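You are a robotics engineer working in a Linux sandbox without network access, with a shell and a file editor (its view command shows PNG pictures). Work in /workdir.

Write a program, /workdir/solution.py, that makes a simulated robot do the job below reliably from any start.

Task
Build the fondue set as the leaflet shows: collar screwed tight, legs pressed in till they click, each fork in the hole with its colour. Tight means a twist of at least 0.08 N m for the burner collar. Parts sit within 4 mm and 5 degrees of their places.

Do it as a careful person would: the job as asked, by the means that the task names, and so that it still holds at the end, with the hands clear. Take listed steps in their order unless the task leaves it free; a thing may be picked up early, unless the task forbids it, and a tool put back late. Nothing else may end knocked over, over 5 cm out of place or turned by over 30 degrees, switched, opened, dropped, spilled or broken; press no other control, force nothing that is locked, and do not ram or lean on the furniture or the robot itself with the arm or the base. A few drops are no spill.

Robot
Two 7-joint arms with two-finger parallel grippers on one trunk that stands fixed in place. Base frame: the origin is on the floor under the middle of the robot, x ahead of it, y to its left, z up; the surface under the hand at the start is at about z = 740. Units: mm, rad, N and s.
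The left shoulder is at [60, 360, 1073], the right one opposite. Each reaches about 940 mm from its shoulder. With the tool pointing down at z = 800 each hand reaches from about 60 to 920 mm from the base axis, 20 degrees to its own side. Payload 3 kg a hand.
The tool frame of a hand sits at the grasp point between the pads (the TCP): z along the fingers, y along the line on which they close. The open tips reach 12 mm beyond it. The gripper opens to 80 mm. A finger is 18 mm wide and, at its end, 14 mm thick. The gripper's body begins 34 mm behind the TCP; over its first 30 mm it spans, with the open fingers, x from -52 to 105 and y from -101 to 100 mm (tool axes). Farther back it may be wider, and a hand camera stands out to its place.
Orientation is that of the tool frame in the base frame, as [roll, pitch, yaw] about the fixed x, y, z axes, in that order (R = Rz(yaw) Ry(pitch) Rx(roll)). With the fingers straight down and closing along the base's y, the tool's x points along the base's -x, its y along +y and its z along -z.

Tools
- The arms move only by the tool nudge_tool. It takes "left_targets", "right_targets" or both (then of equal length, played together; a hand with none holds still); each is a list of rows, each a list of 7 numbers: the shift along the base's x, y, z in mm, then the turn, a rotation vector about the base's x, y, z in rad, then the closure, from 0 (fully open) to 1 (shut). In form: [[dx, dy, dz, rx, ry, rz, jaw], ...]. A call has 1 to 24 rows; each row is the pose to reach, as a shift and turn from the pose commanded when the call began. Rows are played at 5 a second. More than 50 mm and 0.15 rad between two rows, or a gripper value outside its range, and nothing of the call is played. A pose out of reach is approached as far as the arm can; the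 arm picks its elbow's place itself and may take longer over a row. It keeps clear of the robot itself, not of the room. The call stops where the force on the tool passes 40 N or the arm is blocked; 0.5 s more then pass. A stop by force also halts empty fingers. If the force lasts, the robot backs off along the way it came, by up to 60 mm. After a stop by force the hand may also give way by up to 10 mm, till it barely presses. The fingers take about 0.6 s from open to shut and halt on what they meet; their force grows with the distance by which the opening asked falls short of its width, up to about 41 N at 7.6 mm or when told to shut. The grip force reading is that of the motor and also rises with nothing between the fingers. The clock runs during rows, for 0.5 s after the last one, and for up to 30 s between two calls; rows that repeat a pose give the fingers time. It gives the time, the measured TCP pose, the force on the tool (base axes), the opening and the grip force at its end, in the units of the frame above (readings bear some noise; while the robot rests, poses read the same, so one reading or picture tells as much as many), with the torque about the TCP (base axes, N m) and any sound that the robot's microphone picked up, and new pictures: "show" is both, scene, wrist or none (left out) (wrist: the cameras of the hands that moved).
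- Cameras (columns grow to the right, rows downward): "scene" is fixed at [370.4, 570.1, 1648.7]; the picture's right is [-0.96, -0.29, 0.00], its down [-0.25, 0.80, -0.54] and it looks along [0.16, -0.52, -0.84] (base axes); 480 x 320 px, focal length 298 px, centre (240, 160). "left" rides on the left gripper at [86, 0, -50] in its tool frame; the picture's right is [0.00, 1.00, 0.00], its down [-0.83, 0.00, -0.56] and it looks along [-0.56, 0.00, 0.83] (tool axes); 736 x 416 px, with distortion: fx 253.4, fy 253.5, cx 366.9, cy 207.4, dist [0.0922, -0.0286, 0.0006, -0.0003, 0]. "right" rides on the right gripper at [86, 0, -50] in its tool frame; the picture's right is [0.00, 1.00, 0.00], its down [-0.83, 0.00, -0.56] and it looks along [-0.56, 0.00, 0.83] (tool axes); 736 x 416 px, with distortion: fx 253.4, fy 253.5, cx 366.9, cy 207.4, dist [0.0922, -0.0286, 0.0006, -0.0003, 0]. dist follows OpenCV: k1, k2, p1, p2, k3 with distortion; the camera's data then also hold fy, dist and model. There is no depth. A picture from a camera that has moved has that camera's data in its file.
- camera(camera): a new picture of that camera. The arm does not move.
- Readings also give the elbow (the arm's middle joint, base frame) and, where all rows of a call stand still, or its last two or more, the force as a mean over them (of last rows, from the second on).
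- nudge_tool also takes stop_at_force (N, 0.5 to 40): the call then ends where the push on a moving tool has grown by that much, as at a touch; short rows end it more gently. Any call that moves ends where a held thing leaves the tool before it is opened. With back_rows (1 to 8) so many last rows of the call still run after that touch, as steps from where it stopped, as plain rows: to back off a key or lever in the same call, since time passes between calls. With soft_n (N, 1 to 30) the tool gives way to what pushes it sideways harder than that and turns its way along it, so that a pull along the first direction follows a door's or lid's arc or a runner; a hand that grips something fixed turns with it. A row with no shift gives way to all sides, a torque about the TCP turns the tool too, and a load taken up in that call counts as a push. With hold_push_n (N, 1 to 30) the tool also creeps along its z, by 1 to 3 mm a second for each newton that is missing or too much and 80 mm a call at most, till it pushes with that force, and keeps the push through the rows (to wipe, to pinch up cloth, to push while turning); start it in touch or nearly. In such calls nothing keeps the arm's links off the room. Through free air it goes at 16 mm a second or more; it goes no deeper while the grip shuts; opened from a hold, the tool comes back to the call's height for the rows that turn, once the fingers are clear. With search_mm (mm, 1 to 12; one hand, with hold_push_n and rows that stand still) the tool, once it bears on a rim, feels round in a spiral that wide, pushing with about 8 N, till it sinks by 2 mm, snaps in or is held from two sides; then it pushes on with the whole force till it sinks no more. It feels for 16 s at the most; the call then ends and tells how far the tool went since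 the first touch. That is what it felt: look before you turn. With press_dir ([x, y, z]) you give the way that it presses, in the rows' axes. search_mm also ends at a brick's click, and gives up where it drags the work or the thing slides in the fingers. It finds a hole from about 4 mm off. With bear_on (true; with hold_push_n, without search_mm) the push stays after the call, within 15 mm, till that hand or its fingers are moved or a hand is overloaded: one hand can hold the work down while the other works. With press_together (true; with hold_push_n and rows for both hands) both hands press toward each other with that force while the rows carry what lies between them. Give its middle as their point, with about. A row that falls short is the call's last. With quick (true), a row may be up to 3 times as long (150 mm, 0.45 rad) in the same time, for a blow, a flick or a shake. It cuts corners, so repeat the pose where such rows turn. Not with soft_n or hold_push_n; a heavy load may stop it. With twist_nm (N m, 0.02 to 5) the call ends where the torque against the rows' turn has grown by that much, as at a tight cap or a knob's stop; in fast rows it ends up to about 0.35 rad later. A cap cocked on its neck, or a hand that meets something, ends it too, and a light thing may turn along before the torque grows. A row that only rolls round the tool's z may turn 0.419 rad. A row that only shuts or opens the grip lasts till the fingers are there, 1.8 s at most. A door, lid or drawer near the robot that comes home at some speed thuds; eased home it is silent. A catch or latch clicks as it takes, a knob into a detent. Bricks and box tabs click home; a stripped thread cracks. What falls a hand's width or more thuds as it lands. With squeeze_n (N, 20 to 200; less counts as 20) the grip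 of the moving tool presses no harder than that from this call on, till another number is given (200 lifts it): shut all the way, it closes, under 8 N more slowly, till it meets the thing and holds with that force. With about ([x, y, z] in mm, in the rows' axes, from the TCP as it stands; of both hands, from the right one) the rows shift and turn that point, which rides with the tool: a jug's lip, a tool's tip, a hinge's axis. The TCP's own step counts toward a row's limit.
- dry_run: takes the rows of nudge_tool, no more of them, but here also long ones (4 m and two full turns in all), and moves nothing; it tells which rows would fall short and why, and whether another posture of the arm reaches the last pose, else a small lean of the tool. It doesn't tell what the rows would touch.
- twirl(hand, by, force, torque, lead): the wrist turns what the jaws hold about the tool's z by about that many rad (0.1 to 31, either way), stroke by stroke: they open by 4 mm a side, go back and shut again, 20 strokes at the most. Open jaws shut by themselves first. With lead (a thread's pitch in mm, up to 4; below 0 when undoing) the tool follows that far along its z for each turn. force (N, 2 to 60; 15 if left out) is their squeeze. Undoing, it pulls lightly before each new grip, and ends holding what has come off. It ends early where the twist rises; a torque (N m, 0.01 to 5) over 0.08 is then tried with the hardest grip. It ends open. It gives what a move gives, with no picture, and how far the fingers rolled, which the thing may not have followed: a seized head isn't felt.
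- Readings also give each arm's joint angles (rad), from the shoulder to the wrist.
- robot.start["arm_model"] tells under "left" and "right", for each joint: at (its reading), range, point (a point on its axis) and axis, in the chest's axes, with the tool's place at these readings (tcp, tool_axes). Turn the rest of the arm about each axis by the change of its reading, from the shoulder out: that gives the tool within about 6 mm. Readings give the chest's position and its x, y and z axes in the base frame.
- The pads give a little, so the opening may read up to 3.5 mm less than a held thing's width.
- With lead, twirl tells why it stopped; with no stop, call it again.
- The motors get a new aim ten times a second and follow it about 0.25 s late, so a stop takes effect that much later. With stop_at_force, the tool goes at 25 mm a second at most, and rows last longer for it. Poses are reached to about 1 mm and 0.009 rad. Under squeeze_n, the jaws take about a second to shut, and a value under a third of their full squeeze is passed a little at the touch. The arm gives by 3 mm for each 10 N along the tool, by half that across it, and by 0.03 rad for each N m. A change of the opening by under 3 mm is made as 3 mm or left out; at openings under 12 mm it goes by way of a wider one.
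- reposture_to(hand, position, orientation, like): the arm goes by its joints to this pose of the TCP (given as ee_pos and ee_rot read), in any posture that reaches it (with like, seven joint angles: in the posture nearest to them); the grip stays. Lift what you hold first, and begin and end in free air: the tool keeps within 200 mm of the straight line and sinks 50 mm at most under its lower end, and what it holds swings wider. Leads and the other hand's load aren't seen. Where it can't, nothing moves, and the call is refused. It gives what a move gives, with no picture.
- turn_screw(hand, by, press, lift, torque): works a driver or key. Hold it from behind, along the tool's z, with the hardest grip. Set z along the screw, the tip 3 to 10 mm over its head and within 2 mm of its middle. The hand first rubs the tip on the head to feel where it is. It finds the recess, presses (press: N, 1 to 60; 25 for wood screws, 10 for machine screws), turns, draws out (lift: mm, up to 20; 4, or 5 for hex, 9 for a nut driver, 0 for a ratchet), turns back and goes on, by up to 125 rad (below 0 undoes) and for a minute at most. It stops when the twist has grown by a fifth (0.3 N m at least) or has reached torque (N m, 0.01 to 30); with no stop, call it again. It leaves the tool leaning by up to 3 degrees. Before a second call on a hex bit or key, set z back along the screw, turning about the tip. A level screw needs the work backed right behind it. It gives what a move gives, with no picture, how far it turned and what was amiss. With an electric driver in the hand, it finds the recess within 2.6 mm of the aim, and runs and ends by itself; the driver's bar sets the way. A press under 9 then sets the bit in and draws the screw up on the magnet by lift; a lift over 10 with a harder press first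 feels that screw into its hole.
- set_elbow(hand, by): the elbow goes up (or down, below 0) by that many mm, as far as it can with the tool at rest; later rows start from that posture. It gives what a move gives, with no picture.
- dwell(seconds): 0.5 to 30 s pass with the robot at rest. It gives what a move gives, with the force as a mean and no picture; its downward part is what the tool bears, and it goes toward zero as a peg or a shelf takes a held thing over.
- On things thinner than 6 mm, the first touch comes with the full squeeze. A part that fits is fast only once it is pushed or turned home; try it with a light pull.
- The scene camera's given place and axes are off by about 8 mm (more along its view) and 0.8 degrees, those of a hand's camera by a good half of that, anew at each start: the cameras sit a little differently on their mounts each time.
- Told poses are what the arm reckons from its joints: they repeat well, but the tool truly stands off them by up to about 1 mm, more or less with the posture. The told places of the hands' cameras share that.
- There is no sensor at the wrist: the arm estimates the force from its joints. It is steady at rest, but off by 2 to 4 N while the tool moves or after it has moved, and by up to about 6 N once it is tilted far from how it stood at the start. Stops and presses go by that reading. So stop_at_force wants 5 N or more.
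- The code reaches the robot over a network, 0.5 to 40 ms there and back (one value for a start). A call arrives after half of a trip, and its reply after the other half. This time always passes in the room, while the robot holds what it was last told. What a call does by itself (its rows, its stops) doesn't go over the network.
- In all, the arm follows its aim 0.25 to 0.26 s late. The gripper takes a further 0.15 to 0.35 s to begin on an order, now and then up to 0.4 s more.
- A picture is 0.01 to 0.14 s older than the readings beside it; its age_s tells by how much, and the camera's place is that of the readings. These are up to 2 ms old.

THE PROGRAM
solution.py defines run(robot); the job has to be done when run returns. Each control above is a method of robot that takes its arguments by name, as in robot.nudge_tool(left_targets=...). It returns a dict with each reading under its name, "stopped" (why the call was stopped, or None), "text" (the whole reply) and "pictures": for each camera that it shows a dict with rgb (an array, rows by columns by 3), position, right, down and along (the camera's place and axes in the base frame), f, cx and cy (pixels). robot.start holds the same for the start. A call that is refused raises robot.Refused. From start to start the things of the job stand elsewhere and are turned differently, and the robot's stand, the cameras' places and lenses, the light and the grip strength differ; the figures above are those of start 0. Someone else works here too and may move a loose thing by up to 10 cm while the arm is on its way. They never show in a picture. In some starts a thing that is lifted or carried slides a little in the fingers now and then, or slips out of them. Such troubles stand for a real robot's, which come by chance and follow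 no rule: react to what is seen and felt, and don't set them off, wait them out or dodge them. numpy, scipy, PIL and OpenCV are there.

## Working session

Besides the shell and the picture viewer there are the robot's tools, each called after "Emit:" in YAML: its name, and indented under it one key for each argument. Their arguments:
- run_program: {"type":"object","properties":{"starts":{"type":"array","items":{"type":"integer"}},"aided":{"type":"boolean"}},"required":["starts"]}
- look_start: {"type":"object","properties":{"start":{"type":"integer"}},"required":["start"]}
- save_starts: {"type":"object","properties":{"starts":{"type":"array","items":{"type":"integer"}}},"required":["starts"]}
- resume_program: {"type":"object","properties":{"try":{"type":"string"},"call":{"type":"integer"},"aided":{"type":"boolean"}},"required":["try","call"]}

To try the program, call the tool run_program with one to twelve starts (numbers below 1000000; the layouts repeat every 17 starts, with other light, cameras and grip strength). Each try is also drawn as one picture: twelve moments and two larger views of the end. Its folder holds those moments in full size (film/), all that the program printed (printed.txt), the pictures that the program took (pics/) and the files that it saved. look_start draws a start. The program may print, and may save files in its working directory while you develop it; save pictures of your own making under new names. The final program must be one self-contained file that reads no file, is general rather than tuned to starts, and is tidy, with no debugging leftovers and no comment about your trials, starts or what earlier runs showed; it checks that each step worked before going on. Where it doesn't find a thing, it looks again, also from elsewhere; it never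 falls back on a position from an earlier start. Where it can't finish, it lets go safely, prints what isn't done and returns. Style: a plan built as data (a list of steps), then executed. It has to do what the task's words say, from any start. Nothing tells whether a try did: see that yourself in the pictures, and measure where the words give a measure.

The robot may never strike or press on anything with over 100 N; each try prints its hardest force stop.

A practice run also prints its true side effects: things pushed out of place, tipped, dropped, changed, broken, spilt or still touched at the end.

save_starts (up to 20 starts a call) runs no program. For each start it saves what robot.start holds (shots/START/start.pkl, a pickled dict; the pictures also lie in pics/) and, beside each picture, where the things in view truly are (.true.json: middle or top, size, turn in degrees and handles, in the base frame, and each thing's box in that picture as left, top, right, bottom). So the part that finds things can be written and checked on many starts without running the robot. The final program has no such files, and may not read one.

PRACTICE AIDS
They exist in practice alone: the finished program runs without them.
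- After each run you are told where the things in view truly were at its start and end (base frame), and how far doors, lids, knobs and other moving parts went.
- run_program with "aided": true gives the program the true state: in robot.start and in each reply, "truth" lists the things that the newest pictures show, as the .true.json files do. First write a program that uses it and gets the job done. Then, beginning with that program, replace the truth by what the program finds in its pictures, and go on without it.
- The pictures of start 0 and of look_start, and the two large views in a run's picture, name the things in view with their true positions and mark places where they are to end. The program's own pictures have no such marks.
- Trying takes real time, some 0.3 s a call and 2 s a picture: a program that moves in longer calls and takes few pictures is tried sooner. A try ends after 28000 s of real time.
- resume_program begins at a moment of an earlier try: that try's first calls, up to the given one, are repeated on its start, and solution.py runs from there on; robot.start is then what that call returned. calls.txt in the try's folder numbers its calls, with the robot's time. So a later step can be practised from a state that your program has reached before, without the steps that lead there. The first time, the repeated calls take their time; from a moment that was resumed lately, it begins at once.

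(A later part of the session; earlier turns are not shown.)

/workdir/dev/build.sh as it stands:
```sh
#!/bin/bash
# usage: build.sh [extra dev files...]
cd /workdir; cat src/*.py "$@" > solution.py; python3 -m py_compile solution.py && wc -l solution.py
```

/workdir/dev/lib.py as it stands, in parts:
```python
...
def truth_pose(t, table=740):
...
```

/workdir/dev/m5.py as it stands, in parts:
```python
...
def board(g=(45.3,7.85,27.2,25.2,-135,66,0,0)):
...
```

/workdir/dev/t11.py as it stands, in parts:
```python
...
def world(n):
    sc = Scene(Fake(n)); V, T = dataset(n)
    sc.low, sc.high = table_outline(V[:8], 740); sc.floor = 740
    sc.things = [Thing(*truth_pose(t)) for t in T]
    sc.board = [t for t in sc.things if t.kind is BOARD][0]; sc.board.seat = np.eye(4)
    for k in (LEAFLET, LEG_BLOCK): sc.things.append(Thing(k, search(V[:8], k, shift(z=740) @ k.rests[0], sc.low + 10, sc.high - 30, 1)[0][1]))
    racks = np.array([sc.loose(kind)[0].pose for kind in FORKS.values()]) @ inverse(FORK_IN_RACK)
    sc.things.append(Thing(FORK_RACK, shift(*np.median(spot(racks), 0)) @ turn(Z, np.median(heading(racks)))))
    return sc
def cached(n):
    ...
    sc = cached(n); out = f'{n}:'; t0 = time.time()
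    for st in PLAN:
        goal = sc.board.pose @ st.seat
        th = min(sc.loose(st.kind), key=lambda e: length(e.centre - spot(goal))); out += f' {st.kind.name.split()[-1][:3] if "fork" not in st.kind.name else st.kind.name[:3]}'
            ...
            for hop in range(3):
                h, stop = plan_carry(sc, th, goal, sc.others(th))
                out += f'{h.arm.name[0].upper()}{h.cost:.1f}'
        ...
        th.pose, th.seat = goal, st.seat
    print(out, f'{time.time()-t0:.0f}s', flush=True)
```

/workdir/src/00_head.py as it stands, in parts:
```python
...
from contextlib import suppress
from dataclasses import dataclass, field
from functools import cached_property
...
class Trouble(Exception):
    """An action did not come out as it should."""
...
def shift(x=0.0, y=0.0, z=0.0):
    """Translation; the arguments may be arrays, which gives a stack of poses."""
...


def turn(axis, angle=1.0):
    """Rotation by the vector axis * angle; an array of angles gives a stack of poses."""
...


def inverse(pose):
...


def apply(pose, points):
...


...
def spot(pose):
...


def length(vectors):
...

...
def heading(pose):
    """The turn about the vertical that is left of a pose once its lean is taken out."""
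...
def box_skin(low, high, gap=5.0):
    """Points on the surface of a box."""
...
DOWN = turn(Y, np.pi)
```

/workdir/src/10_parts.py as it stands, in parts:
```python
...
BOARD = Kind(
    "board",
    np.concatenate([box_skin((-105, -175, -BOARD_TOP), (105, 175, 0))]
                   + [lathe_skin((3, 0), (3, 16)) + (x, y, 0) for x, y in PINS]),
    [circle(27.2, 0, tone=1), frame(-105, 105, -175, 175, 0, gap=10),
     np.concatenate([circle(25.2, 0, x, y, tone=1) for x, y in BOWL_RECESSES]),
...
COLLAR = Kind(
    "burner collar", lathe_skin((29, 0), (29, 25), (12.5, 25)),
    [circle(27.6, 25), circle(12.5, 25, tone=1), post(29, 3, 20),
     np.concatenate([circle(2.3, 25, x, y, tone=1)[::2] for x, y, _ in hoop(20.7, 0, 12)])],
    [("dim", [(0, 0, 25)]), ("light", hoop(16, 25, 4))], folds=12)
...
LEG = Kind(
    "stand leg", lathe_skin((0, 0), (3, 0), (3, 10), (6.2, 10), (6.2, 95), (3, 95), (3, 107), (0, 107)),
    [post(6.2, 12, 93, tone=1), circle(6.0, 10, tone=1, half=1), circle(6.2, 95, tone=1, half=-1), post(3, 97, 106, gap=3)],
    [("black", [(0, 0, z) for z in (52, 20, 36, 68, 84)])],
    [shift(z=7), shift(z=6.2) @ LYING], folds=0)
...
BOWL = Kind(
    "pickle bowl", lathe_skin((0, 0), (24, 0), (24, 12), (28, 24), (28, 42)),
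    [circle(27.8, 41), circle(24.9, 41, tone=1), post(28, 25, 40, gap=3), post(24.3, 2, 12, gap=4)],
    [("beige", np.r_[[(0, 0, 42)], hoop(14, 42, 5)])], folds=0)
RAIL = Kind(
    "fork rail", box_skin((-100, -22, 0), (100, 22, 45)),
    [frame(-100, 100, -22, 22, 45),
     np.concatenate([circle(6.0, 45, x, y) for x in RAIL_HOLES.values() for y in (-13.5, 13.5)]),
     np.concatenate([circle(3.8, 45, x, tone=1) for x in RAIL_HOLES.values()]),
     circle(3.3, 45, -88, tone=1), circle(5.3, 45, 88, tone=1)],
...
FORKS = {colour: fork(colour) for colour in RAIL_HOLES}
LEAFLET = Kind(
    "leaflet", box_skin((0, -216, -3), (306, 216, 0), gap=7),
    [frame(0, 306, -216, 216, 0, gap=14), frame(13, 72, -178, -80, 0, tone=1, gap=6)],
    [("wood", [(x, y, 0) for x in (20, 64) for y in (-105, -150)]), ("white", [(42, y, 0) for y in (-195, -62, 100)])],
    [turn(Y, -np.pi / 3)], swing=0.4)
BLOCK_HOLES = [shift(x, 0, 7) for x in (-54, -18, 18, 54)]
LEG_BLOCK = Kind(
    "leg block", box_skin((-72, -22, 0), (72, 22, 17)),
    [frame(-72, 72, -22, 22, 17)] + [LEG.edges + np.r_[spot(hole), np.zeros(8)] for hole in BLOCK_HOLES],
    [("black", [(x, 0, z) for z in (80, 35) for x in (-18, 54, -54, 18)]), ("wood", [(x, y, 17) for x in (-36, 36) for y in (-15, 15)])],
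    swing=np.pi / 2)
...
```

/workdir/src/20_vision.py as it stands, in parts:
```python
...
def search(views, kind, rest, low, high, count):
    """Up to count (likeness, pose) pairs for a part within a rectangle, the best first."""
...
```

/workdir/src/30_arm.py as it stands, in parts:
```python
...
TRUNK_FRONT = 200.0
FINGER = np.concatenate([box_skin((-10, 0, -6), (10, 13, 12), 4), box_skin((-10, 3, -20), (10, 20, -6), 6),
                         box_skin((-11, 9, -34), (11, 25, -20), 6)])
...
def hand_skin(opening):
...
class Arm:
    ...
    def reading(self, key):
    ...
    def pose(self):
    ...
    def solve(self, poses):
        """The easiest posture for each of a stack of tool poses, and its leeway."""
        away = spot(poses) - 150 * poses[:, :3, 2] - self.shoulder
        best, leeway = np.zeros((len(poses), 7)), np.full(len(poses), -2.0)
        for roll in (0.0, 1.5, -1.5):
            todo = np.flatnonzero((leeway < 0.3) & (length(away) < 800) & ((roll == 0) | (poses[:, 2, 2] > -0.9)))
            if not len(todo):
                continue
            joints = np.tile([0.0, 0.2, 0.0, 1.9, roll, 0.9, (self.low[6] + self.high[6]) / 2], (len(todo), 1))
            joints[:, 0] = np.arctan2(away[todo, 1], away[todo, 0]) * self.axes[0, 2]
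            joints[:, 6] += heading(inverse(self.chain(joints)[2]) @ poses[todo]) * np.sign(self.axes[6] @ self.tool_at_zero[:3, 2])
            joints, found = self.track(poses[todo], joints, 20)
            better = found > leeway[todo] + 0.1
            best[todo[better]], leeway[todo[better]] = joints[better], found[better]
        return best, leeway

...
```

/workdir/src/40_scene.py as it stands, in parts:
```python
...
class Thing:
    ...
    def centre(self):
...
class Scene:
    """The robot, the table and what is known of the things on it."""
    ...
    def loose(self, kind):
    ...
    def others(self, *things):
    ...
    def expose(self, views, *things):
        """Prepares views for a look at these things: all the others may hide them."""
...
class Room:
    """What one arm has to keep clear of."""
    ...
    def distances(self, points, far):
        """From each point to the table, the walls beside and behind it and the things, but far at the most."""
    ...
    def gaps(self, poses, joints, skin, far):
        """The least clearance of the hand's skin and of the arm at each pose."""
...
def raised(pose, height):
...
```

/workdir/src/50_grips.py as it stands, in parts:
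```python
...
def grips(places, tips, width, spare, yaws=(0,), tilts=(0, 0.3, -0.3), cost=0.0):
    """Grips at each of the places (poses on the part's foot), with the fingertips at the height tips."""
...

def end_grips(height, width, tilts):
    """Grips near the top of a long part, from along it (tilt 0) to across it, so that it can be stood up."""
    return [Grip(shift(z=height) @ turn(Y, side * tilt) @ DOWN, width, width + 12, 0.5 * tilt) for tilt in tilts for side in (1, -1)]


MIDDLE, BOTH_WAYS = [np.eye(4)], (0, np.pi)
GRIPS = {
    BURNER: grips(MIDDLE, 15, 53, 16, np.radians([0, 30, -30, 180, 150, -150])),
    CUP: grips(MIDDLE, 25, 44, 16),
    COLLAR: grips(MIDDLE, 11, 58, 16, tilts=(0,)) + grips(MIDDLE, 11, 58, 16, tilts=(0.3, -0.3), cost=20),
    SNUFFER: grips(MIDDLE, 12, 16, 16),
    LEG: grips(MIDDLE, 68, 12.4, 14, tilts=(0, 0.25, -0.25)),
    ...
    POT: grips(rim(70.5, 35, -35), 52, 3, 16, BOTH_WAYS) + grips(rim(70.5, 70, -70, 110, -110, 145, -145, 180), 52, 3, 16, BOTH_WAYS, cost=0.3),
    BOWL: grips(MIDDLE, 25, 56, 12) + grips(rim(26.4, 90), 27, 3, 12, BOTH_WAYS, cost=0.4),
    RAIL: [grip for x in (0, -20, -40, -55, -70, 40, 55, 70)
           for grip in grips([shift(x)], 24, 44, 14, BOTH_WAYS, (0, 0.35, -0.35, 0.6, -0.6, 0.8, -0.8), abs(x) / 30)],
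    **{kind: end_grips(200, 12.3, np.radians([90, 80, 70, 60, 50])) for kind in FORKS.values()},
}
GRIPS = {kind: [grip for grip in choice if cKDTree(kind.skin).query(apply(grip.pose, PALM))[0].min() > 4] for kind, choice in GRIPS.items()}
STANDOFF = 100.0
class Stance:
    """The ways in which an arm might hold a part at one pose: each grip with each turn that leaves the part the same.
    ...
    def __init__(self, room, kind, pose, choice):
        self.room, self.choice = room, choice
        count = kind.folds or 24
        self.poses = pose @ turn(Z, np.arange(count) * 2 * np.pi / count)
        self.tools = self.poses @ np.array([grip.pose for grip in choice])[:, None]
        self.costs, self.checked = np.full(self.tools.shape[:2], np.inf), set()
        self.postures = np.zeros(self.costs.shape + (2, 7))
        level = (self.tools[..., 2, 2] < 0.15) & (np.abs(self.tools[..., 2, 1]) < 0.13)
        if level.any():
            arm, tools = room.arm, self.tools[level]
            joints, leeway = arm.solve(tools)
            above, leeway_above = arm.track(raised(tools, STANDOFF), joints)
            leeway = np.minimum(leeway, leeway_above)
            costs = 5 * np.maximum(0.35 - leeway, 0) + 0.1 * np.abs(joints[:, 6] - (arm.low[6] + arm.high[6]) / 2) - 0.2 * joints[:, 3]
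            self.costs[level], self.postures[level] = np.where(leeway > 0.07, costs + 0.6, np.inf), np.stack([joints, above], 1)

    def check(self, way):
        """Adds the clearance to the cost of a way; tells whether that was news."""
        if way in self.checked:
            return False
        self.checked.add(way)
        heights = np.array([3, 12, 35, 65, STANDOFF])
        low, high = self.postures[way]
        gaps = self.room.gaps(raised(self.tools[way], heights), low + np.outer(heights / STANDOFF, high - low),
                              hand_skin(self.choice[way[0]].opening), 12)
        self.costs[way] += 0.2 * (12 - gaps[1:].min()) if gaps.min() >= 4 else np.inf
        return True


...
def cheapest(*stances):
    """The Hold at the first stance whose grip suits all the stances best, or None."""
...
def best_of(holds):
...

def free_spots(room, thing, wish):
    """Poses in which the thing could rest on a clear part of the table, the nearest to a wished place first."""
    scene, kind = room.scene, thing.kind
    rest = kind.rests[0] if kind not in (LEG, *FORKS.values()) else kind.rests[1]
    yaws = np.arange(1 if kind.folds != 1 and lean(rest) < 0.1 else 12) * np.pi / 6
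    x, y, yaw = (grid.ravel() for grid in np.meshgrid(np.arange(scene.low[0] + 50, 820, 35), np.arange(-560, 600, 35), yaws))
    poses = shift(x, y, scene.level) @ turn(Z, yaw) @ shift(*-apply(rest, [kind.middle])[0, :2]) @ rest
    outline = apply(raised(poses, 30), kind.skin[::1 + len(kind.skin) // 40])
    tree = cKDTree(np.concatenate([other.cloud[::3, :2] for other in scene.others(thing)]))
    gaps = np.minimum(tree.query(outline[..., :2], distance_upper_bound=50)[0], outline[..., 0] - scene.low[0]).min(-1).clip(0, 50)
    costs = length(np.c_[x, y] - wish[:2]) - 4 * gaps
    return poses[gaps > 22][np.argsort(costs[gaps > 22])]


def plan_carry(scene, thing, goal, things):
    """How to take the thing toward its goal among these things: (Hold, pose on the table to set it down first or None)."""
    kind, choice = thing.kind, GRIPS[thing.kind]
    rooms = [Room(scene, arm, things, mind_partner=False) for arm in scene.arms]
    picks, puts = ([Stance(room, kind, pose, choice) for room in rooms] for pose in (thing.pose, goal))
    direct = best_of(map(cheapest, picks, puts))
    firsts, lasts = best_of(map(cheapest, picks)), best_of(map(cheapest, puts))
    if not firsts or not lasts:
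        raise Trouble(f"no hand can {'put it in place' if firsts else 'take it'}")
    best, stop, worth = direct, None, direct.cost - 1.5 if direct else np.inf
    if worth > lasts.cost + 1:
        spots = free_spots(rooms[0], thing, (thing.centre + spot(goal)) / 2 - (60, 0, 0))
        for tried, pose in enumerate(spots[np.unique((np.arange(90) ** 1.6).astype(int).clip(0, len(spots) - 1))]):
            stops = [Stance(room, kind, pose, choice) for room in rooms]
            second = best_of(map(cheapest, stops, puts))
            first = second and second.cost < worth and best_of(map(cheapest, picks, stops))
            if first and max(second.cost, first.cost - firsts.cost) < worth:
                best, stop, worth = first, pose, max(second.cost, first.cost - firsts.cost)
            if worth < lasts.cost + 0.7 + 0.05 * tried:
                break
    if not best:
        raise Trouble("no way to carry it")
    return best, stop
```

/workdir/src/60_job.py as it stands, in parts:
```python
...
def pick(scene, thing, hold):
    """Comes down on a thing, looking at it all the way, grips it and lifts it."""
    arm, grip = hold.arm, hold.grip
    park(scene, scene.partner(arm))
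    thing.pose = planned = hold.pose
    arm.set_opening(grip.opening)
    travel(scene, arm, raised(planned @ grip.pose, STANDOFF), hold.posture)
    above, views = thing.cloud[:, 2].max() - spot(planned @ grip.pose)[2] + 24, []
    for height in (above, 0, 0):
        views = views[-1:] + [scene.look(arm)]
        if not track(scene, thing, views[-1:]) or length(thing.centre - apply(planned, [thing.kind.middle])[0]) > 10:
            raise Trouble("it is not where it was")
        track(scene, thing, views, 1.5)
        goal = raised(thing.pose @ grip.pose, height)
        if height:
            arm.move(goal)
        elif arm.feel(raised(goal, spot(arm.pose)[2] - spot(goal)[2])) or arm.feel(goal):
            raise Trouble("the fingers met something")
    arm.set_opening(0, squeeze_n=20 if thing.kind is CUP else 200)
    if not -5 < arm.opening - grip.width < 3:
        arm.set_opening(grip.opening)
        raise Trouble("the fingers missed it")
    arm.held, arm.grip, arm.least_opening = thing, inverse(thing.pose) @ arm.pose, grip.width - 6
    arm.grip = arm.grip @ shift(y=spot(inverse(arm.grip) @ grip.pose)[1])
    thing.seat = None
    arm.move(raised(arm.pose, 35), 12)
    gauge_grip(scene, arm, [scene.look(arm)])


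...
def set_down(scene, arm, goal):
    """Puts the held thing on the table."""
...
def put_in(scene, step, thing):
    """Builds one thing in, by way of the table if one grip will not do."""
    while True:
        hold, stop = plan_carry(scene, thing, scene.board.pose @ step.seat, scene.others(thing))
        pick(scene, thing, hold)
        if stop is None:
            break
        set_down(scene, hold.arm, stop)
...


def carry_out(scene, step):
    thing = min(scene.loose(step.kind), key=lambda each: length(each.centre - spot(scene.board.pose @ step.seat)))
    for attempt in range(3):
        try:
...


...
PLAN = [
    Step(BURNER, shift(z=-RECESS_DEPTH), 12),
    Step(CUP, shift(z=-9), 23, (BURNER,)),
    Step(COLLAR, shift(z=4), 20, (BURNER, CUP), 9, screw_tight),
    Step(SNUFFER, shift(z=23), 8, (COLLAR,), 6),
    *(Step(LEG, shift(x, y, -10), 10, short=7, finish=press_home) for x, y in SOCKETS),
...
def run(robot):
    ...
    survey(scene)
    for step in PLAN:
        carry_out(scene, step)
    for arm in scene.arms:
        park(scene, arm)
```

```bash
cd /workdir/dev; rm -f ../tmp/world*; python3 - <<'EOF'
s=open('t11.py').read()
s=s.replace("sc.things = [Thing(*truth_pose(t)) for t in T]","sc.things = [Thing(*truth_pose(t)) for t in T if t['name'] not in ('stand leg','burner collar')]")
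s=s.replace("""    for k in (LEAFLET, LEG_BLOCK): sc.things.append(Thing(k, search(V[:8], k, shift(z=740) @ k.rests[0], sc.low + 10, sc.high - 30, 1)[0][1]))
""","""    for k in (COLLAR, LEAFLET, LEG_BLOCK): sc.expose(V[:8]); sc.things.append(Thing(k, search(V[:8], k, shift(z=740) @ k.rests[0], sc.low + 10, sc.high - 30, 1)[0][1]))
    sc.things += [Thing(LEG, sc.things[-1].pose @ h) for h in BLOCK_HOLES]
""")
open('t11.py','w').write(s)
EOF
export OMP_NUM_THREADS=1; (python3 t11.py 0 1 2 3 4 5 6 7 8 > ../tmp/o1 2>&1 &  python3 t11.py 9 10 11 12 13 14 15 16 > ../tmp/o2 2>&1; wait); cat ../tmp/o1 ../tmp/o2
```

```text
0: bowR0.5 cupR0.4 colR0.4 snuR0.5 legL0.5 legR0.5 legL0.4 legL0.4 rinR0.3 potR0.7 bowR1.1 bowL1.6>R0.9 bowL1.0 forL4.2(46,-70) pur[!!no hand can take it] whi[!!no hand can take it] blu[!!no hand can take it] greL2.7(90u) yelL2.4(90u) redL2.6(90u) 14s
1: bowR0.6 cupL0.4 colR0.3 snuL0.3 legL0.3 legL0.3 legL0.3 legR0.4 rinR0.4 potR0.6 bowR0.8 bowR2.0>R0.8 bowL0.8 forL4.6(46,70) pur[!!no hand can take it] whi[!!no hand can take it] blu[!!no hand can take it] greL2.2(90u) yelL2.0(90u) redL2.6(90u) 18s
2: bowR0.6 cupR0.4 colR0.5 snuR0.5 legL0.4 legL0.5 legL0.3 legL0.4 rinR0.4 potR0.8 bowR1.1 bow[!!no hand can take it] bowL1.2 forL3.0(34,40)>L4.1(46,-70) pur[!!no hand can take it] whi[!!no hand can take it] blu[!!no hand can take it] greL2.6(90u) yelL2.7(90u) redL2.3(90u) 13s
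3: bowR0.4 cupR0.3 colR0.3 snuR0.5 legR0.4 legR0.4 legR0.4 legR0.3 rinR0.4 potR0.9 bow[!!no hand can take it] bow[!!no hand can take it] bowL1.2>R0.3 forL4.2(46,-70) pur[!!no hand can take it] whi[!!no hand can take it] blu[!!no hand can take it] gre[!!no hand can take it] yelL2.1(90u) redL2.3(90u) 11s
4: bowR0.4 cupR0.3 colR0.4 snuR0.4 legR0.5 legR0.5 legR0.4 legR0.4 rinR0.3 potR0.8 bowR1.1 bow[!!no hand can take it] bowL1.4 for[!!no hand can take it] pur[!!no hand can take it] whi[!!no hand can take it] blu[!!no hand can take it] greL2.4(90u) yelL2.4(90u) redL2.2(90u) 11s
5: bowR0.7 cupR0.4 colR0.5 snuL0.6 legL0.4 legL0.5 legL0.3 legL0.4 rinR0.4 potR1.0 bow[!!no hand can take it] bowL1.2>R0.9 bowL0.9 forL1.0(0,0)>L4.3(46,-70) pur[!!no hand can take it] whi[!!no hand can take it] blu[!!no hand can take it] greL3.0(90u) yelL2.9(90u) redL2.7(90u) 16s
6: bowR0.5 cupR0.4 colR0.4 snuR0.5 legR0.5 legR0.5 legL0.4 legR0.4 rinR0.3 potR0.9 bowR1.1 bow[!!no hand can take it] bowL1.4 forL4.3(46,-70) pur[!!no hand can take it] whi[!!no hand can take it] blu[!!no hand can take it] greL2.5(90u) yelL2.1(90u) redL2.1(90u) 11s
7: bowR0.6 cupR0.4 colR0.5 snuL0.5 legL0.4 legL0.5 legL0.3 legL0.4 rinR0.4 potR0.9 bowR1.1 bow[!!no hand can take it] bowL1.1 forL4.3(46,-70) pur[!!no hand can take it] whi[!!no hand can take it] blu[!!no hand can take it] greL2.9(90u) yelL2.9(90u) redL2.7(90u) 12s
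8: bowR0.4 cupR0.4 colR0.4 snuR0.4 legR0.5 legR0.4 legR0.4 legR0.4 rinR0.3 potR0.8 bowR1.1 bow[!!no hand can take it] bow[!!no hand can take it] forL4.6(34,-70) pur[!!no hand can take it] whi[!!no hand can take it] blu[!!no hand can take it] greL2.1(90u) yelR2.4(90u) redL2.2(90u) 11s
9: bowL0.7 cupR0.3 colL0.4 snuR0.9 legL0.3 legL0.3 legR0.4 legR0.4 rinR0.4 potR0.5 bowR1.0 bowL1.3 bowL0.8 forL4.0(46,-70) pur[!!no hand can take it] whi[!!no hand can take it] blu[!!no hand can take it] greR2.7(90u) yel[!!no hand can take it] redR2.6(90u) 15s
10: bowR0.5 cupL0.4 colL0.3 snuL0.3 legL0.3 legR0.4 legR0.4 legR0.4 rinL0.6 potR0.5 bowR0.8 bowR1.0 bowL0.7 forL4.2(46,-70) pur[!!no hand can take it] whi[!!no hand can take it] blu[!!no hand can take it] greL2.8(90u) yelL2.2(90u) redL3.1(90u) 14s
11: bowR0.6 cupR0.4 colR0.4 snuR0.4 legR0.5 legR0.5 legL0.4 legR0.4 rinR0.4 potR0.6 bowR1.7 bow[!!no hand can take it] bowL1.5 forL1.1(0,0)>R4.2(46,-70) pur[!!no hand can take it] whi[!!no hand can take it] blu[!!no hand can take it] greL2.4(90u) yelL2.0(90u) redL2.1(90u) 13s
12: bowR0.5 cupR0.5 colR0.4 snuR0.5 legL0.4 legR0.4 legL0.3 legL0.3 rinR0.4 potR0.8 bowR1.0 bow[!!no hand can take it] bowL0.8 forL4.4(46,-70) pur[!!no hand can take it] whi[!!no hand can take it] blu[!!no hand can take it] greR2.5(90u) yelL2.2(90u) redL2.5(90u) 13s
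13: bowR0.6 cupR0.4 colR0.4 snuR0.5 legR0.5 legR0.4 legR0.4 legR0.4 rinR0.5 potR1.0 bowR2.7 bow[!!no hand can take it] bow[!!no hand can take it] forL1.4(20,0)>L4.2(46,-70) pur[!!no hand can take it] whi[!!no hand can take it] blu[!!no hand can take it] greL2.4(90u) yelL2.5(90u) redL2.4(90u) 12s
14: bowL0.9 cupR0.4 colR0.4 snuR0.4 legL0.5 legR0.5 legL0.3 legL0.4 rinR0.4 potR0.7 bow[!!no hand can take it] bowL1.0>R0.9 bowL0.9 forL4.1(46,-70) pur[!!no hand can take it] whi[!!no hand can take it] blu[!!no hand can take it] greL2.6(90u) yelL1.8(90u) redL2.2(90u) 15s
15: bowR0.5 cupR0.6 colR0.3 snuR0.4 legR0.4 legR0.4 legR0.4 legR0.4 rinR0.4 potR0.9 bow[!!no hand can take it] bow[!!no hand can take it] bow[!!no hand can take it] forL0.9(0,0)>L4.4(46,-70) pur[!!no hand can take it] whi[!!no hand can take it] blu[!!no hand can take it] greL2.4(90u) yelL2.3(90u) redL2.2(90u) 13s
16: bowR0.5 cupR0.5 colR0.4 snuR0.3 legR0.4 legR0.4 legL0.4 legR0.4 rinR0.4 potR0.9 bowR1.0 bow[!!no hand can take it] bowL1.3 forL4.3(46,-70) pur[!!no hand can take it] whi[!!no hand can take it] blu[!!no hand can take it] greL2.1(90u) yelL2.1(90u) redL2.0(90u) 12s
```

```bash
cd /workdir && python3 - <<'EOF'
p='/workdir/src/30_arm.py'; s=open(p).read()
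a=s.index('FINGER = '); b=s.index('PALM = ')
s=s[:a]+'''FINGER = np.concatenate([box_skin((-9, 0, -6), (9, 14, 12), 3.6), box_skin((-10, 2, -34), (10, 14, -10), 5)])
FINGER[:, 1] *= 1 + (12 - FINGER[:, 2]) / 58
'''+s[b:]
open(p,'w').write(s)
p='/workdir/src/50_grips.py'; s=open(p).read()
s=s.replace("turn(Y, side * tilt) @ DOWN, width, width + 12, 0.5 * tilt)","turn(Y, side * tilt) @ DOWN @ shift(z=-4), width, width + 7, 0.5 * tilt)")
s=s.replace("hand_skin(self.choice[way[0]].opening), 12)","hand_skin(self.choice[way[0]].opening - 5), 12)")
a=s.index('def plan_carry')
s=s[:a]+'''def plan_carry(scene, thing, goal, later=None):
    """How to take a thing to its goal: (Hold, None), or (Hold, pose on the table) if it has to be set down first.

    With later, the other things as they will stand by then, only such a first move is meant for now.
    """
    def stances(rooms, pose):
        return [Stance(room, thing.kind, pose, GRIPS[thing.kind]) for room in rooms]

    now, then = ([Room(scene, arm, things, mind_partner=False) for arm in scene.arms]
                 for things in (scene.others(thing), later or scene.others(thing)))
    picks, puts = stances(now, thing.pose), stances(then, goal)
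    direct = best_of(map(cheapest, stances(then, thing.pose) if later else picks, puts))
    firsts, lasts = best_of(map(cheapest, picks)), best_of(map(cheapest, puts))
    if not firsts or not lasts:
        raise Trouble(f"no hand can {'put it in place' if firsts else 'take it'}")
    best, stop, worth = direct, None, direct.cost - 1.2 if direct else np.inf
    spots = free_spots(scene, thing, (thing.centre + spot(goal)) / 2 - (80, 0, 0))
    for tried, index in enumerate(index for index in (np.arange(90) ** 1.6).astype(int) if index < len(spots)):
        if worth < lasts.cost + 0.7 + 0.05 * tried:
            break
        stops = stances(then, spots[index])
        second = best_of(map(cheapest, stops, puts))
        if second and second.cost < worth:
            first = best_of(map(cheapest, picks, stances(now, spots[index]) if later else stops))
            if first and first.cost - firsts.cost < worth:
                best, stop, worth = first, spots[index], max(second.cost, first.cost - firsts.cost)
    if not best:
        raise Trouble("there is no way to carry it")
    return best, stop
'''
s=s.replace('''def free_spots(room, thing, wish):''','''def free_spots(scene, thing, wish):''').replace("scene, kind = room.scene, thing.kind","kind = thing.kind")
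s=s.replace("    outline = apply(raised(poses, 30), kind","    outline = apply(poses, kind")
open(p,'w').write(s)

p='/workdir/src/60_job.py'; s=open(p).read()
s=s.replace("plan_carry(scene, thing, scene.board.pose @ step.seat, scene.others(thing))","plan_carry(scene, thing, scene.board.pose @ step.seat)")
s=s.replace('''def carry_out(scene, step):
    thing = min(scene.loose(step.kind), key=lambda each: length(each.centre - spot(scene.board.pose @ step.seat)))
''','''def nearest(things, kind, goal):
    return min((thing for thing in things if thing.kind is kind and thing.seat is None), key=lambda thing: length(thing.centre - spot(goal)))


def bring_near(scene, steps):
    """Moves those parts of the coming steps to the front that the stand and the pot would bar the way to."""
    later = list(scene.things)
    for step in steps:
        goal = scene.board.pose @ step.seat
        thing = nearest(later, step.kind, goal)
        later.remove(thing)
        if step.kind in (BOWL, RAIL):
            hold, stop = plan_carry(scene, thing, goal, later)
            if stop is not None:
                pick(scene, thing, hold)
                set_down(scene, hold.arm, stop)
        later.append(Thing(step.kind, goal, step.seat))


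def carry_out(scene, step):
    thing = nearest(scene.things, step.kind, scene.board.pose @ step.seat)
''')
s=s.replace('''    for step in PLAN:
        carry_out(scene, step)
''','''    for index, step in enumerate(PLAN):
        if index == 4:
            bring_near(scene, PLAN[4:])
        carry_out(scene, step)
''')
open(p,'w').write(s)
s=open('dev/t11.py').read()
s=s.replace("plan_carry(sc, th, goal, sc.others(th))","plan_carry(sc, th, goal)")
s=s.replace('''    for st in PLAN:
''','''    import lib
    def pk(sc, th, h): globals()['cur'] = th, h
    def sd(sc, arm, stop): global out; cur[0].pose = stop; out += f' <{cur[0].kind.name[:4]}{arm.name[0].upper()}{cur[1].cost:.1f} {spot(stop)[0]:.0f},{spot(stop)[1]:.0f}>'
    lib.pick, lib.set_down = pk, sd
    for i, st in enumerate(PLAN):
        if i == 4:
            try: bring_near(sc, PLAN[4:])
            except Trouble as e: out += f'[!!near {e}]'
''')
s=s.replace("    print(out,","    print(out[out.index('snu')+7:].replace('leg',''),").replace("print(out[","print(n,out[")
open('dev/t11.py','w').write(s)
EOF
cd dev; export OMP_NUM_THREADS=1; (python3 t11.py 0 1 2 3 4 5 6 7 8 > ../tmp/o1 2>&1 &  python3 t11.py 9 10 11 12 13 14 15 16 > ../tmp/o2 2>&1; wait); cat ../tmp/o1 ../tmp/o2
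```

```text
0  <pickL1.4 505,-70> L0.5 R0.5 L0.4 L0.4 rinR0.3 potR0.7 bowR1.1 bowR0.9 bowL1.0 forL4.2(46,-70) purL2.6(90u) whiR2.6(80u) bluL2.6(90u) greR2.0(50d) yelL1.9(60u) redR1.8(50d) 16s
1  <pickR0.5 585,-245> L0.3 L0.3 L0.3 R0.4 rinR0.4 potR0.6 bowR0.7 bowR0.9 bowL0.8 forL4.6(46,70) purL2.2(90u) whiL2.5(90u) bluL2.0(80u) greR2.0(50d) yelL1.6(80u) redL1.8(60u) 23s
2 [!!near no hand can take it] L0.4 L0.5 L0.3 L0.4 rinR0.4 potR0.8 bowR1.1 bow[!!no hand can take it] bowL1.2 forL4.5(46,70)>L4.0(46,-70) purL2.2(80u) whiL2.4(90u) bluL2.2(70u) greL1.8(60u) yelL1.9(70u) redL1.7(80u) 15s
3  <pickR1.0 680,-455> <pickR1.1 785,-455> <pickL1.2 505,-210> R0.4 R0.4 R0.4 R0.3 rinR0.4 potR0.9 bowR0.9 bowR1.1 bowR0.3 forL4.2(46,-70) purL2.2(70u) whi[!!no hand can take it] bluL2.2(80u) gre[!!no hand can take it] yelL1.7(50d) redL1.6(50d) 16s
4  <pickR1.0 610,-385>[!!near no hand can take it] R0.5 R0.5 R0.4 R0.4 rinR0.3 potR0.8 bowR0.8 bowR1.2 bowL1.4 for[!!no hand can take it] purL2.2(90u) whi[!!no hand can take it] bluR2.4(80u) greR1.9(50d) yelL1.6(60u) redL1.9(70d) 15s
5 [!!near no hand can take it] L0.4 L0.5 L0.3 L0.4 rinR0.4 potR1.0 bow[!!no hand can take it] bowL1.2>R0.9 bowL0.9 forL1.0(0,0)>L4.3(46,-70) purL2.1(80u) whiL2.4(90u) bluL2.4(90u) greL1.9(60u) yelL1.9(60u) redL2.1(90u) 17s
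6 [!!near no hand can take it] R0.5 R0.5 L0.4 R0.4 rinR0.3 potR0.9 bowR1.1 bow[!!no hand can take it] bowL1.4 forL4.3(46,-70) purL2.2(80u) whiL2.2(80u) bluL2.1(80u) greL1.9(80u) yelR1.8(50d) redR1.7(50d) 12s
7 [!!near no hand can take it] L0.4 L0.5 L0.3 L0.4 rinR0.4 potR0.9 bowR1.1 bow[!!no hand can take it] bowL1.1 forL4.3(46,-70) purL2.1(80u) whiL2.5(90u) bluL2.4(90u) greL1.8(60u) yelL1.8(60u) redL1.8(60u) 14s
8  <pickR1.0 680,-420>[!!near no hand can take it] R0.5 R0.4 R0.4 R0.4 rinR0.3 potR0.8 bowR0.9 bowR1.2 bow[!!no hand can take it] forL4.6(34,-70) pur[!!no hand can take it] whiL2.2(90u) bluR2.4(80u) greL1.7(60u) yelR2.0(60u) redL1.7(60u) 14s
9  L0.3 L0.3 R0.4 R0.4 rinR0.4 potR0.5 bowR1.0 bowL1.3 bowL0.8 forL4.0(46,-70) pur[!!no hand can take it] whiR2.4(80u) blu[!!no hand can take it] greR1.9(50d) yel[!!no hand can take it] redR1.8(50d) 24s
10  L0.3 R0.4 R0.4 R0.4 rinL0.6 potR0.5 bowR0.8 bowR1.0 bowL0.7 forL4.2(46,-70) purL2.2(90u) whiL2.6(90u) bluL2.3(90u) greR2.5(70u) yelL1.6(60u) redL2.0(60u) 19s
11  <pickR1.4 540,-350> <forkL1.1 785,140> R0.5 R0.5 L0.4 R0.4 rinR0.4 potR0.6 bowR1.7 bowR0.9 bowL1.5 forR4.2(46,-70) purL2.2(60d) whiL2.4(90u) bluL2.1(90u) greR1.8(50d) yelL1.7(90u) redL1.7(60u) 17s
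12  <pickR1.6 805,-105> L0.4 R0.4 L0.3 L0.3 rinR0.4 potR0.8 bowR1.0 bowR1.2 bowL0.8 forL4.4(46,-70) purL2.5(90u) whiR2.7(80u) bluL2.5(90u) greR1.8(50d) yelL1.8(60u) redL2.0(60u) 19s
13  <pickR1.1 680,-350>[!!near no hand can take it] R0.5 R0.4 R0.4 R0.4 rinR0.5 potR1.0 bowR0.9 bow[!!no hand can take it] bow[!!no hand can take it] forL1.4(20,0)>L4.2(46,-70) purR2.5(70u) whiL2.4(90u) bluR2.5(80u) greL1.8(60u) yelR1.7(50d) redR1.7(50d) 13s
14  <pickR0.9 560,-315> <pickL1.2 455,-350> L0.5 R0.5 L0.3 L0.4 rinR0.4 potR0.7 bowR0.8 bowR0.8 bowL0.9 forL4.1(46,-70) purL2.3(90u) whiL2.4(90u) bluL2.1(90u) greL2.3(90u) yelL1.5(90u) redL1.8(60u) 20s
15  <pickR1.0 680,-385> <pickR1.1 785,-385>[!!near no hand can take it] R0.4 R0.4 R0.4 R0.4 rinR0.4 potR0.9 bowR0.9 bowR1.1 bow[!!no hand can take it] forL0.9(0,0)>L4.6(34,-70) purL2.3(90u) whiL2.2(90u) bluL2.4(90u) greL1.8(60u) yelL2.0(90u) redL1.9(90u) 16s
16  <pickR1.0 680,-350> R0.4 R0.4 L0.4 R0.4 rinR0.4 potR0.9 bowR0.8 bowR1.2 bowL1.3 forL4.3(46,-70) purL2.3(90u) whiL2.1(80u) bluL2.1(80u) greR1.7(50d) yelL1.8(80u) redL1.7(90u) 15s
```

```bash
cd /workdir/dev; cat > t12.py <<'EOF'
from t11 import *
def why(sc, th):
    print('  ', th.kind.name, th.centre.round(), 'in leaflet frame', apply(inverse(sc.loose(LEAFLET)[0].pose), [th.centre])[0].round(), 'hi', sc.high)
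    for arm in sc.arms:
        room = Room(sc, arm, sc.others(th), False); st = Stance(room, th.kind, th.pose, GRIPS[th.kind])
        ways = list(zip(*np.nonzero(np.isfinite(st.costs)))); res = []
        for w in ways:
            hs = np.array([3, 12, 35, 65, 100]); lo, hi = st.postures[w]; P = raised(st.tools[w], hs); sk = hand_skin(st.choice[w[0]].opening - 5)
            g = room.gaps(P, lo + np.outer(hs / 100, hi - lo), sk, 12); d = room.distances(apply(P[np.argmin(g)], sk), 12)
            res.append((g.min(), g.round().tolist(), w, sk[np.argmin(d)].round().tolist(), d.min()))
        print('     ', arm.name, len(ways), max(res) if res else None)
for n in map(int, sys.argv[1:]):
    sc = cached(n); print(n)
    for th in sc.things:
        if th.kind in (BOWL, RAIL, *FORKS.values()):
            if not best_of(cheapest(Stance(Room(sc, arm, sc.others(th), False), th.kind, th.pose, GRIPS[th.kind])) for arm in sc.arms): why(sc, th)
EOF
python3 t12.py 2 3 4 5 8 9 13 15 | sed 's/np.float64//g; s/np.int64//g'
```

```text
2
   pickle bowl [833.  21. 761.] in leaflet frame [-18.  18.  73.] hi [1135.  700.]
      left 0 None
      right 0 None
3
   red fork [643. 142. 760.] in leaflet frame [-125.  307.  260.] hi [1140.  500.]
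      left 10 ((3.9884769832776925), [4.0, 6.0, 12.0, 12.0, 12.0], ((1), (12)), [5.0, 23.0, 5.0], (3.9884769832776925))
      right 10 ((3.9884769832776925), [4.0, 6.0, 12.0, 12.0, 12.0], ((1), (12)), [5.0, 23.0, 5.0], (3.9884769832776925))
   white fork [646. 109. 760.] in leaflet frame [-123.  274.  256.] hi [1140.  500.]
      left 10 ((3.9922515580086833), [4.0, 6.0, 12.0, 12.0, 12.0], ((1), (12)), [9.0, -23.0, 5.0], (3.9922515580086833))
      right 10 ((3.9922515580086833), [4.0, 6.0, 12.0, 12.0, 12.0], ((1), (12)), [9.0, -23.0, 5.0], (3.9922515580086833))
4
   fork rail [848.  82. 762.] in leaflet frame [-23. 169.  86.] hi [1135.  600.]
      left 0 None
      right 0 None
   red fork [564. 272. 760.] in leaflet frame [-168.  354.  333.] hi [1135.  600.]
      left 10 ((3.9660662435390246), [4.0, 6.0, 12.0, 12.0, 12.0], ((0), (0)), [-5.0, -23.0, 5.0], (3.9660662435390246))
      right 10 ((3.9660662435390246), [4.0, 6.0, 12.0, 12.0, 12.0], ((0), (0)), [-5.0, -23.0, 5.0], (3.9660662435390246))
   white fork [578. 242. 760.] in leaflet frame [-161.  325.  321.] hi [1135.  600.]
      left 10 ((3.9608224443063675), [4.0, 6.0, 11.0, 12.0, 12.0], ((1), (12)), [9.0, -23.0, 5.0], (3.9608224443063675))
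      right 10 ((3.9608224443063675), [4.0, 6.0, 11.0, 12.0, 12.0], ((1), (12)), [9.0, -23.0, 5.0], (3.9608224443063675))
5
   pickle bowl [838. -44. 761.] in leaflet frame [-25. -38.  85.] hi [1135.  700.]
      left 0 None
      right 0 None
8
   blue fork [532. 275. 760.] in leaflet frame [-178.  443.  350.] hi [1135.  550.]
      left 8 ((3.9209585493564547), [4.0, 6.0, 12.0, 12.0, 12.0], ((1), (12)), [-5.0, 23.0, 5.0], (3.9209585493564547))
      right 10 ((3.9209585493564547), [4.0, 6.0, 12.0, 12.0, 12.0], ((1), (12)), [-5.0, 23.0, 5.0], (3.9209585493564547))
   purple fork [534. 242. 760.] in leaflet frame [-177.  410.  349.] hi [1135.  550.]
      left 9 ((3.9505018644896146), [4.0, 6.0, 12.0, 12.0, 12.0], ((1), (12)), [-5.0, -23.0, 5.0], (3.9505018644896146))
      right 10 ((3.9505018644896146), [4.0, 6.0, 12.0, 12.0, 12.0], ((1), (12)), [-5.0, -23.0, 5.0], (3.9505018644896146))
   pickle bowl [863. -60. 761.] in leaflet frame [-13. 105.  66.] hi [1135.  550.]
      left 0 None
      right 0 None
9
   yellow fork [460. 436. 760.] in leaflet frame [-165.  518.  331.] hi [1035.  700.]
      left 0 None
      right 0 None
   green fork [480. 267. 760.] in leaflet frame [-155.  349.  311.] hi [1035.  700.]
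      left 4 ((2.083549765727751), [3.0, 3.0, 2.0, 12.0, 12.0], ((9), (12)), [21.0, 94.0, -34.0], (2.083549765727751))
      right 10 ((2.083549765727751), [3.0, 3.0, 2.0, 12.0, 12.0], ((9), (12)), [21.0, 94.0, -34.0], (2.083549765727751))
   blue fork [464. 402. 760.] in leaflet frame [-163.  484.  327.] hi [1035.  700.]
      left 0 None
      right 2 ((2.812922241293004), [3.0, 5.0, 12.0, 12.0, 12.0], ((9), (12)), [-9.0, 25.0, -2.0], (2.812922241293004))
   white fork [476. 301. 760.] in leaflet frame [-157.  383.  315.] hi [1035.  700.]
      left 4 ((3.387859165720887), [3.0, 6.0, 6.0, 12.0, 12.0], ((9), (12)), [-9.0, -25.0, -2.0], (3.387859165720887))
      right 10 ((3.387859165720887), [3.0, 6.0, 6.0, 12.0, 12.0], ((9), (12)), [-9.0, -25.0, -2.0], (3.387859165720887))
   purple fork [468. 369. 760.] in leaflet frame [-161.  451.  323.] hi [1035.  700.]
      left 0 None
      right 8 ((3.9903527440020916), [4.0, 6.0, 12.0, 12.0, 12.0], ((3), (12)), [-5.0, -23.0, 5.0], (3.9903527440020916))
13
   pickle bowl [880.  56. 761.] in leaflet frame [-12. 167.  64.] hi [1135.  595.]
      left 0 None
      right 0 None
   pickle bowl [852. -49. 761.] in leaflet frame [-25.  61.  85.] hi [1135.  595.]
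      left 0 None
      right 0 None
15
   pickle bowl [844.  62. 761.] in leaflet frame [-26. 191.  88.] hi [1135.  550.]
      left 0 None
      right 0 None
```

```bash
cd /workdir && python3 - <<'EOF'
p='/workdir/src/30_arm.py'; s=open(p).read()
s=s.replace("length(away) < 800","length(away) < 825")
open(p,'w').write(s)
p='/workdir/src/50_grips.py'; s=open(p).read()
s=s.replace(".opening - 5), 12)",".opening - 7), 12)")
s=s.replace("BOWL: grips(MIDDLE, 25, 56, 12) +","BOWL: grips(MIDDLE, 25, 56, 12, tilts=(0, 0.3, -0.3, 0.55, -0.55, 0.8, -0.8))\n    +")
s=s.replace("(0, -20, -40, -55, -70, 40, 55, 70)","(0, -20, -40, -55, -70, -85, 40, 55, 70, 85)")
open(p,'w').write(s)
EOF
cd dev; python3 t12.py 2 3 4 5 8 9 13 15 | sed 's/np.float64//g; s/np.int64//g'; python3 -c "
from t11 import *
sc=cached(9); a=sc.arms[0]
for x in (300,340,370,400,450):
  for tl in (0.3,0,-0.2):
    q,l=a.solve((shift(x,420,764)@turn(Y,tl)@DOWN)[None]); print(x,tl,q,l)
print([ (t.kind.name,t.centre.round(),round(np.degrees(heading(t.pose)))) for t in cached(4).things if t.kind in(RAIL,BOARD)])
"
```

```text
2
3
4
   fork rail [848.  82. 762.] in leaflet frame [-23. 169.  86.] hi [1135.  600.]
      left 0 None
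      right 0 None
5
8
9
   yellow fork [460. 436. 760.] in leaflet frame [-165.  518.  331.] hi [1035.  700.]
      left 0 None
      right 0 None
   green fork [480. 267. 760.] in leaflet frame [-155.  349.  311.] hi [1035.  700.]
      left 4 ((2.083549765727751), [3.0, 3.0, 2.0, 12.0, 12.0], ((9), (12)), [21.0, 94.0, -34.0], (2.083549765727751))
      right 10 ((2.083549765727751), [3.0, 3.0, 2.0, 12.0, 12.0], ((9), (12)), [21.0, 94.0, -34.0], (2.083549765727751))
13
15
300 0.3 [[-0.27  0.17  0.    2.95 -0.25  0.32 -0.01]] [0.09]
300 0 [[-0.25  0.22  0.    3.11  0.   -0.18 -0.25]] [-0.07]
300 -0.2 [[-0.27  0.38 -0.08  3.16 -0.17 -0.59 -0.19]] [-0.12]
340 0.3 [[-0.22  0.22  0.    2.84 -0.17  0.38 -0.05]] [0.2]
340 0 [[-0.21  0.23  0.    3.    0.   -0.1  -0.21]] [0.03]
340 -0.2 [[-0.28  0.35 -0.01  3.07 -0.13 -0.47 -0.16]] [-0.03]
370 0.3 [[-0.19  0.26 -0.    2.75 -0.13  0.43 -0.06]] [0.28]
370 0 [[-0.19  0.26  0.    2.92  0.   -0.04 -0.19]] [0.11]
370 -0.2 [[-0.28  0.35  0.02  2.99 -0.11 -0.4  -0.15]] [0.04]
400 0.3 [[-0.17  0.3  -0.    2.66 -0.11  0.48 -0.07]] [0.37]
400 0 [[-0.17  0.28 -0.    2.84  0.    0.02 -0.18]] [0.2]
400 -0.2 [[-0.28  0.35  0.06  2.92 -0.07 -0.33 -0.16]] [0.12]
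450 0.3 [[-0.14  0.37 -0.    2.51 -0.08  0.56 -0.07]] [0.53]
450 0 [[-0.15  0.34 -0.    2.69  0.    0.11 -0.15]] [0.34]
450 -0.2 [[-0.29  0.38  0.13  2.78  0.07 -0.22 -0.24]] [0.25]
[('board', array([ 656., -109.,  761.]), 0), ('fork rail', array([848.,  82., 762.]), -93)]
```

```bash
cd /workdir && python3 - <<'EOF'
p='/workdir/src/50_grips.py'; s=open(p).read()
s=s.replace('''    **{kind: end_grips(200, 12.3, np.radians([90, 80, 70, 60, 50])) for kind in FORKS.values()},
}
''','''    **{kind: end_grips(200, np.radians([100, 90, 80, 70, 60, 50])) + end_grips(150, np.radians([100, 90, 80, 70])) for kind in FORKS.values()},
}
GRIPS[RAIL] += [replace(grip, pose=grip.pose @ turn(X, side), cost=grip.cost + 1.5)
                for grip in GRIPS[RAIL] if grip.pose[2, 2] < -0.9 for side in (0.12, -0.12)]
''').replace("def end_grips(height, width, tilts):","def end_grips(height, tilts, width=12.3):")
s=s.replace("leeway = np.minimum(leeway, leeway_above)","leeway = np.minimum(leeway, leeway_above + 0.02)").replace("leeway > 0.07","leeway > 0.06")
open(p,'w').write(s)
p='/workdir/src/00_head.py'; s=open(p).read()
s=s.replace("dataclass, field","dataclass, field, replace")
open(p,'w').write(s)
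p='/workdir/src/60_job.py'; s=open(p).read()
s=s.replace('''    arm.held, arm.grip, arm.least_opening = thing, inverse(thing.pose) @ arm.pose, grip.width - 6
    arm.grip = arm.grip @ shift(y=spot(inverse(arm.grip) @ grip.pose)[1])
''','''    taken = inverse(thing.pose) @ arm.pose
    taken = taken @ shift(y=spot(inverse(taken) @ grip.pose)[1]) @ turn(X, np.arctan(-taken[2, 1] / taken[2, 2]) * (taken[2, 2] < -0.6))
    arm.held, arm.grip, arm.least_opening = thing, taken, grip.width - 6
''')
open(p,'w').write(s)
EOF
cat > dev/hook.py <<'EOF'


# ---- dev hooks
import pickle, time, re, os, traceback
np.set_printoptions(precision=2, suppress=True, linewidth=220)
KINDS = {k.name: k for k in list(globals().values()) + list(FORKS.values()) if isinstance(k, Kind)}
LOG = dict(n=0, fits=[], states={}, t=0, truth={}); _T0 = time.time()
_logf = open('log.txt', 'w'); _print = print
def say(*a): _print(f'[{LOG["n"]}]', *a, file=_logf, flush=True)
def print(*a): say('!!', *a); _print(f'[{LOG["n"]}]', *a)
class Proxy:
    def __init__(s, r): s.r = r; s.start = r.start; s.Refused = r.Refused
    def __getattr__(s, name):
        def call(**k):
            LOG['n'] += 1
            try: rep = getattr(s.r, name)(**k)
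            except s.r.Refused as e: say('REFUSED', name, e); raise
            LOG['t'] = rep.get('t', LOG['t'])
            for t in rep.get('truth') or []: LOG['truth'].setdefault(t['name'], []).append((LOG['n'], t))
            if name != 'camera':
                h = k.get('hand') or ('left' if 'left_targets' in k else 'right')
                extra = [l for l in rep['text'].split('\n') if not re.match(r'(t:|left_|right_|chest)', l) and l.strip()]
                opts = {a: b for a, b in k.items() if not a.endswith('targets') and a not in ('hand', 'position', 'orientation', 'like')}
                if extra or rep['stopped'] or opts or name != 'nudge_tool':
                    say(' ', name if name != 'nudge_tool' else '', h[0], opts, np.array(rep[h + '_ee_pos']), 'F', np.array(rep[h + '_ft_force']), 'op', rep[h + '_opening'], '|', ' / '.join(extra)[:400])
            return rep
        return call
def _state(sc): return dict(level=sc.level, floor=sc.floor, low=sc.low, high=sc.high, things=[(t.kind.name, t.pose, t.seat) for t in sc.things],
    arms=[(a.mount, a.jaw, sc.things.index(a.held) if a.held in sc.things else None, a.grip, a.least_opening) for a in sc.arms])
def _restore(sc, st):
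    sc.level, sc.floor, sc.low, sc.high = st['level'], st['floor'], st['low'], st['high']
    sc.things = [Thing(KINDS[k], p, s) for k, p, s in st['things']]; sc.board = sc.things[0]
    for a, (m, j, h, g, l) in zip(sc.arms, st['arms']): a.mount, a.jaw, a.held, a.grip, a.least_opening = m, j, None if h is None else sc.things[h], g, l
_look = Scene.look
def _l(sc, arm):
    v = _look(sc, arm); v.info = dict(n=LOG['n'], hand=arm.name, tool=v.tool, mount=v.mount, arms=[dict(a.readings, pictures=None, text=None, truth=None) for a in sc.arms[:1]][0]); return v
Scene.look = _l
_fit = Scene.fit
def _f(sc, views, g, *things):
    m = _fit(sc, views, g, *things)
    say(f'    fit {g.kind.name} x{len(views)} {m:.2f} d', g.change[:3], np.degrees(g.change[3:]).round(1))
    LOG['fits'].append(dict(n=LOG['n'], kind=g.kind.name, edges=g.kind.edges if g.kind.name not in KINDS else None, pose=g.pose, best=g.best, slack=g.slack, frame=g.frame, m=m, views=[v.info for v in views], state=_state(sc), things=[sc.things.index(t) for t in things if t in sc.things]))
    return m
Scene.fit = _f
def _wrap(name, before=None, after=None):
    f = globals()[name]
    def g(*a, **k):
        if before: before(*a, **k)
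        r = f(*a, **k)
        if after: after(r, *a, **k)
        return r
    globals()[name] = g
def _dump(): pickle.dump(LOG, open('log.pkl', 'wb'))
def _step(sc, step):
    i = [k for k, s in enumerate(PLAN) if s is step][0]; LOG['states'][i] = (LOG['n'], _state(sc)); say(f'=== {i} {step.kind.name} t={LOG["t"]:.0f} real={time.time() - _T0:.0f}'); _dump()
_wrap('carry_out', _step)
_wrap('pick', lambda sc, th, h: say('  pick', h.arm.name, th.centre.round(), 'cost %.1f' % h.cost, 'grip', spot(h.grip.pose).round(), 'z', h.grip.pose[:3, 2], 'q', h.posture),
      lambda r, sc, th, h: say('  picked: op', h.arm.opening, 'F', h.arm.reading('ft_force'), 'M', h.arm.reading('moment')))
_wrap('insert', lambda sc, arm, st: say('  insert'), lambda r, sc, arm, st: say('  inserted at', spot(inverse(sc.board.pose @ r) @ arm.held.pose), 'F', arm.reading('ft_force')))
_wrap('find', None, lambda r, sc, views, kind, count: say('  found', kind.name, len(views), [apply(p, [kind.middle])[0].round(1).tolist() for p in r]))
_wrap('calibrate', None, lambda r, *a: say('  calibrated %.2f' % r[0], spot(r[1]), np.degrees(heading(r[1])), [spot(m) for m in r[2].values()]))
_run = run
def run(robot):
    try: (globals().get('dev_run') or _run)(Proxy(robot))
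    except BaseException: say(traceback.format_exc()); _print(traceback.format_exc()[-700:])
    finally: say(f'END t={LOG["t"]:.0f} real={time.time() - _T0:.0f}'); _dump()
EOF
dev/build.sh dev/hook.py; cd dev;  python3 t12.py 4 9 | sed 's/np.float64//g; s/np.int64//g'; python3 -c "
from lib import *
t=inverse(np.eye(4))@turn(Y,.3)@DOWN@turn(X,.12); print((t@turn(X, np.arctan(-t[2,1]/t[2,2])))[2])"
```

```text
1532 solution.py
4
9
[ 0.3  -0.   -0.96  0.  ]
```

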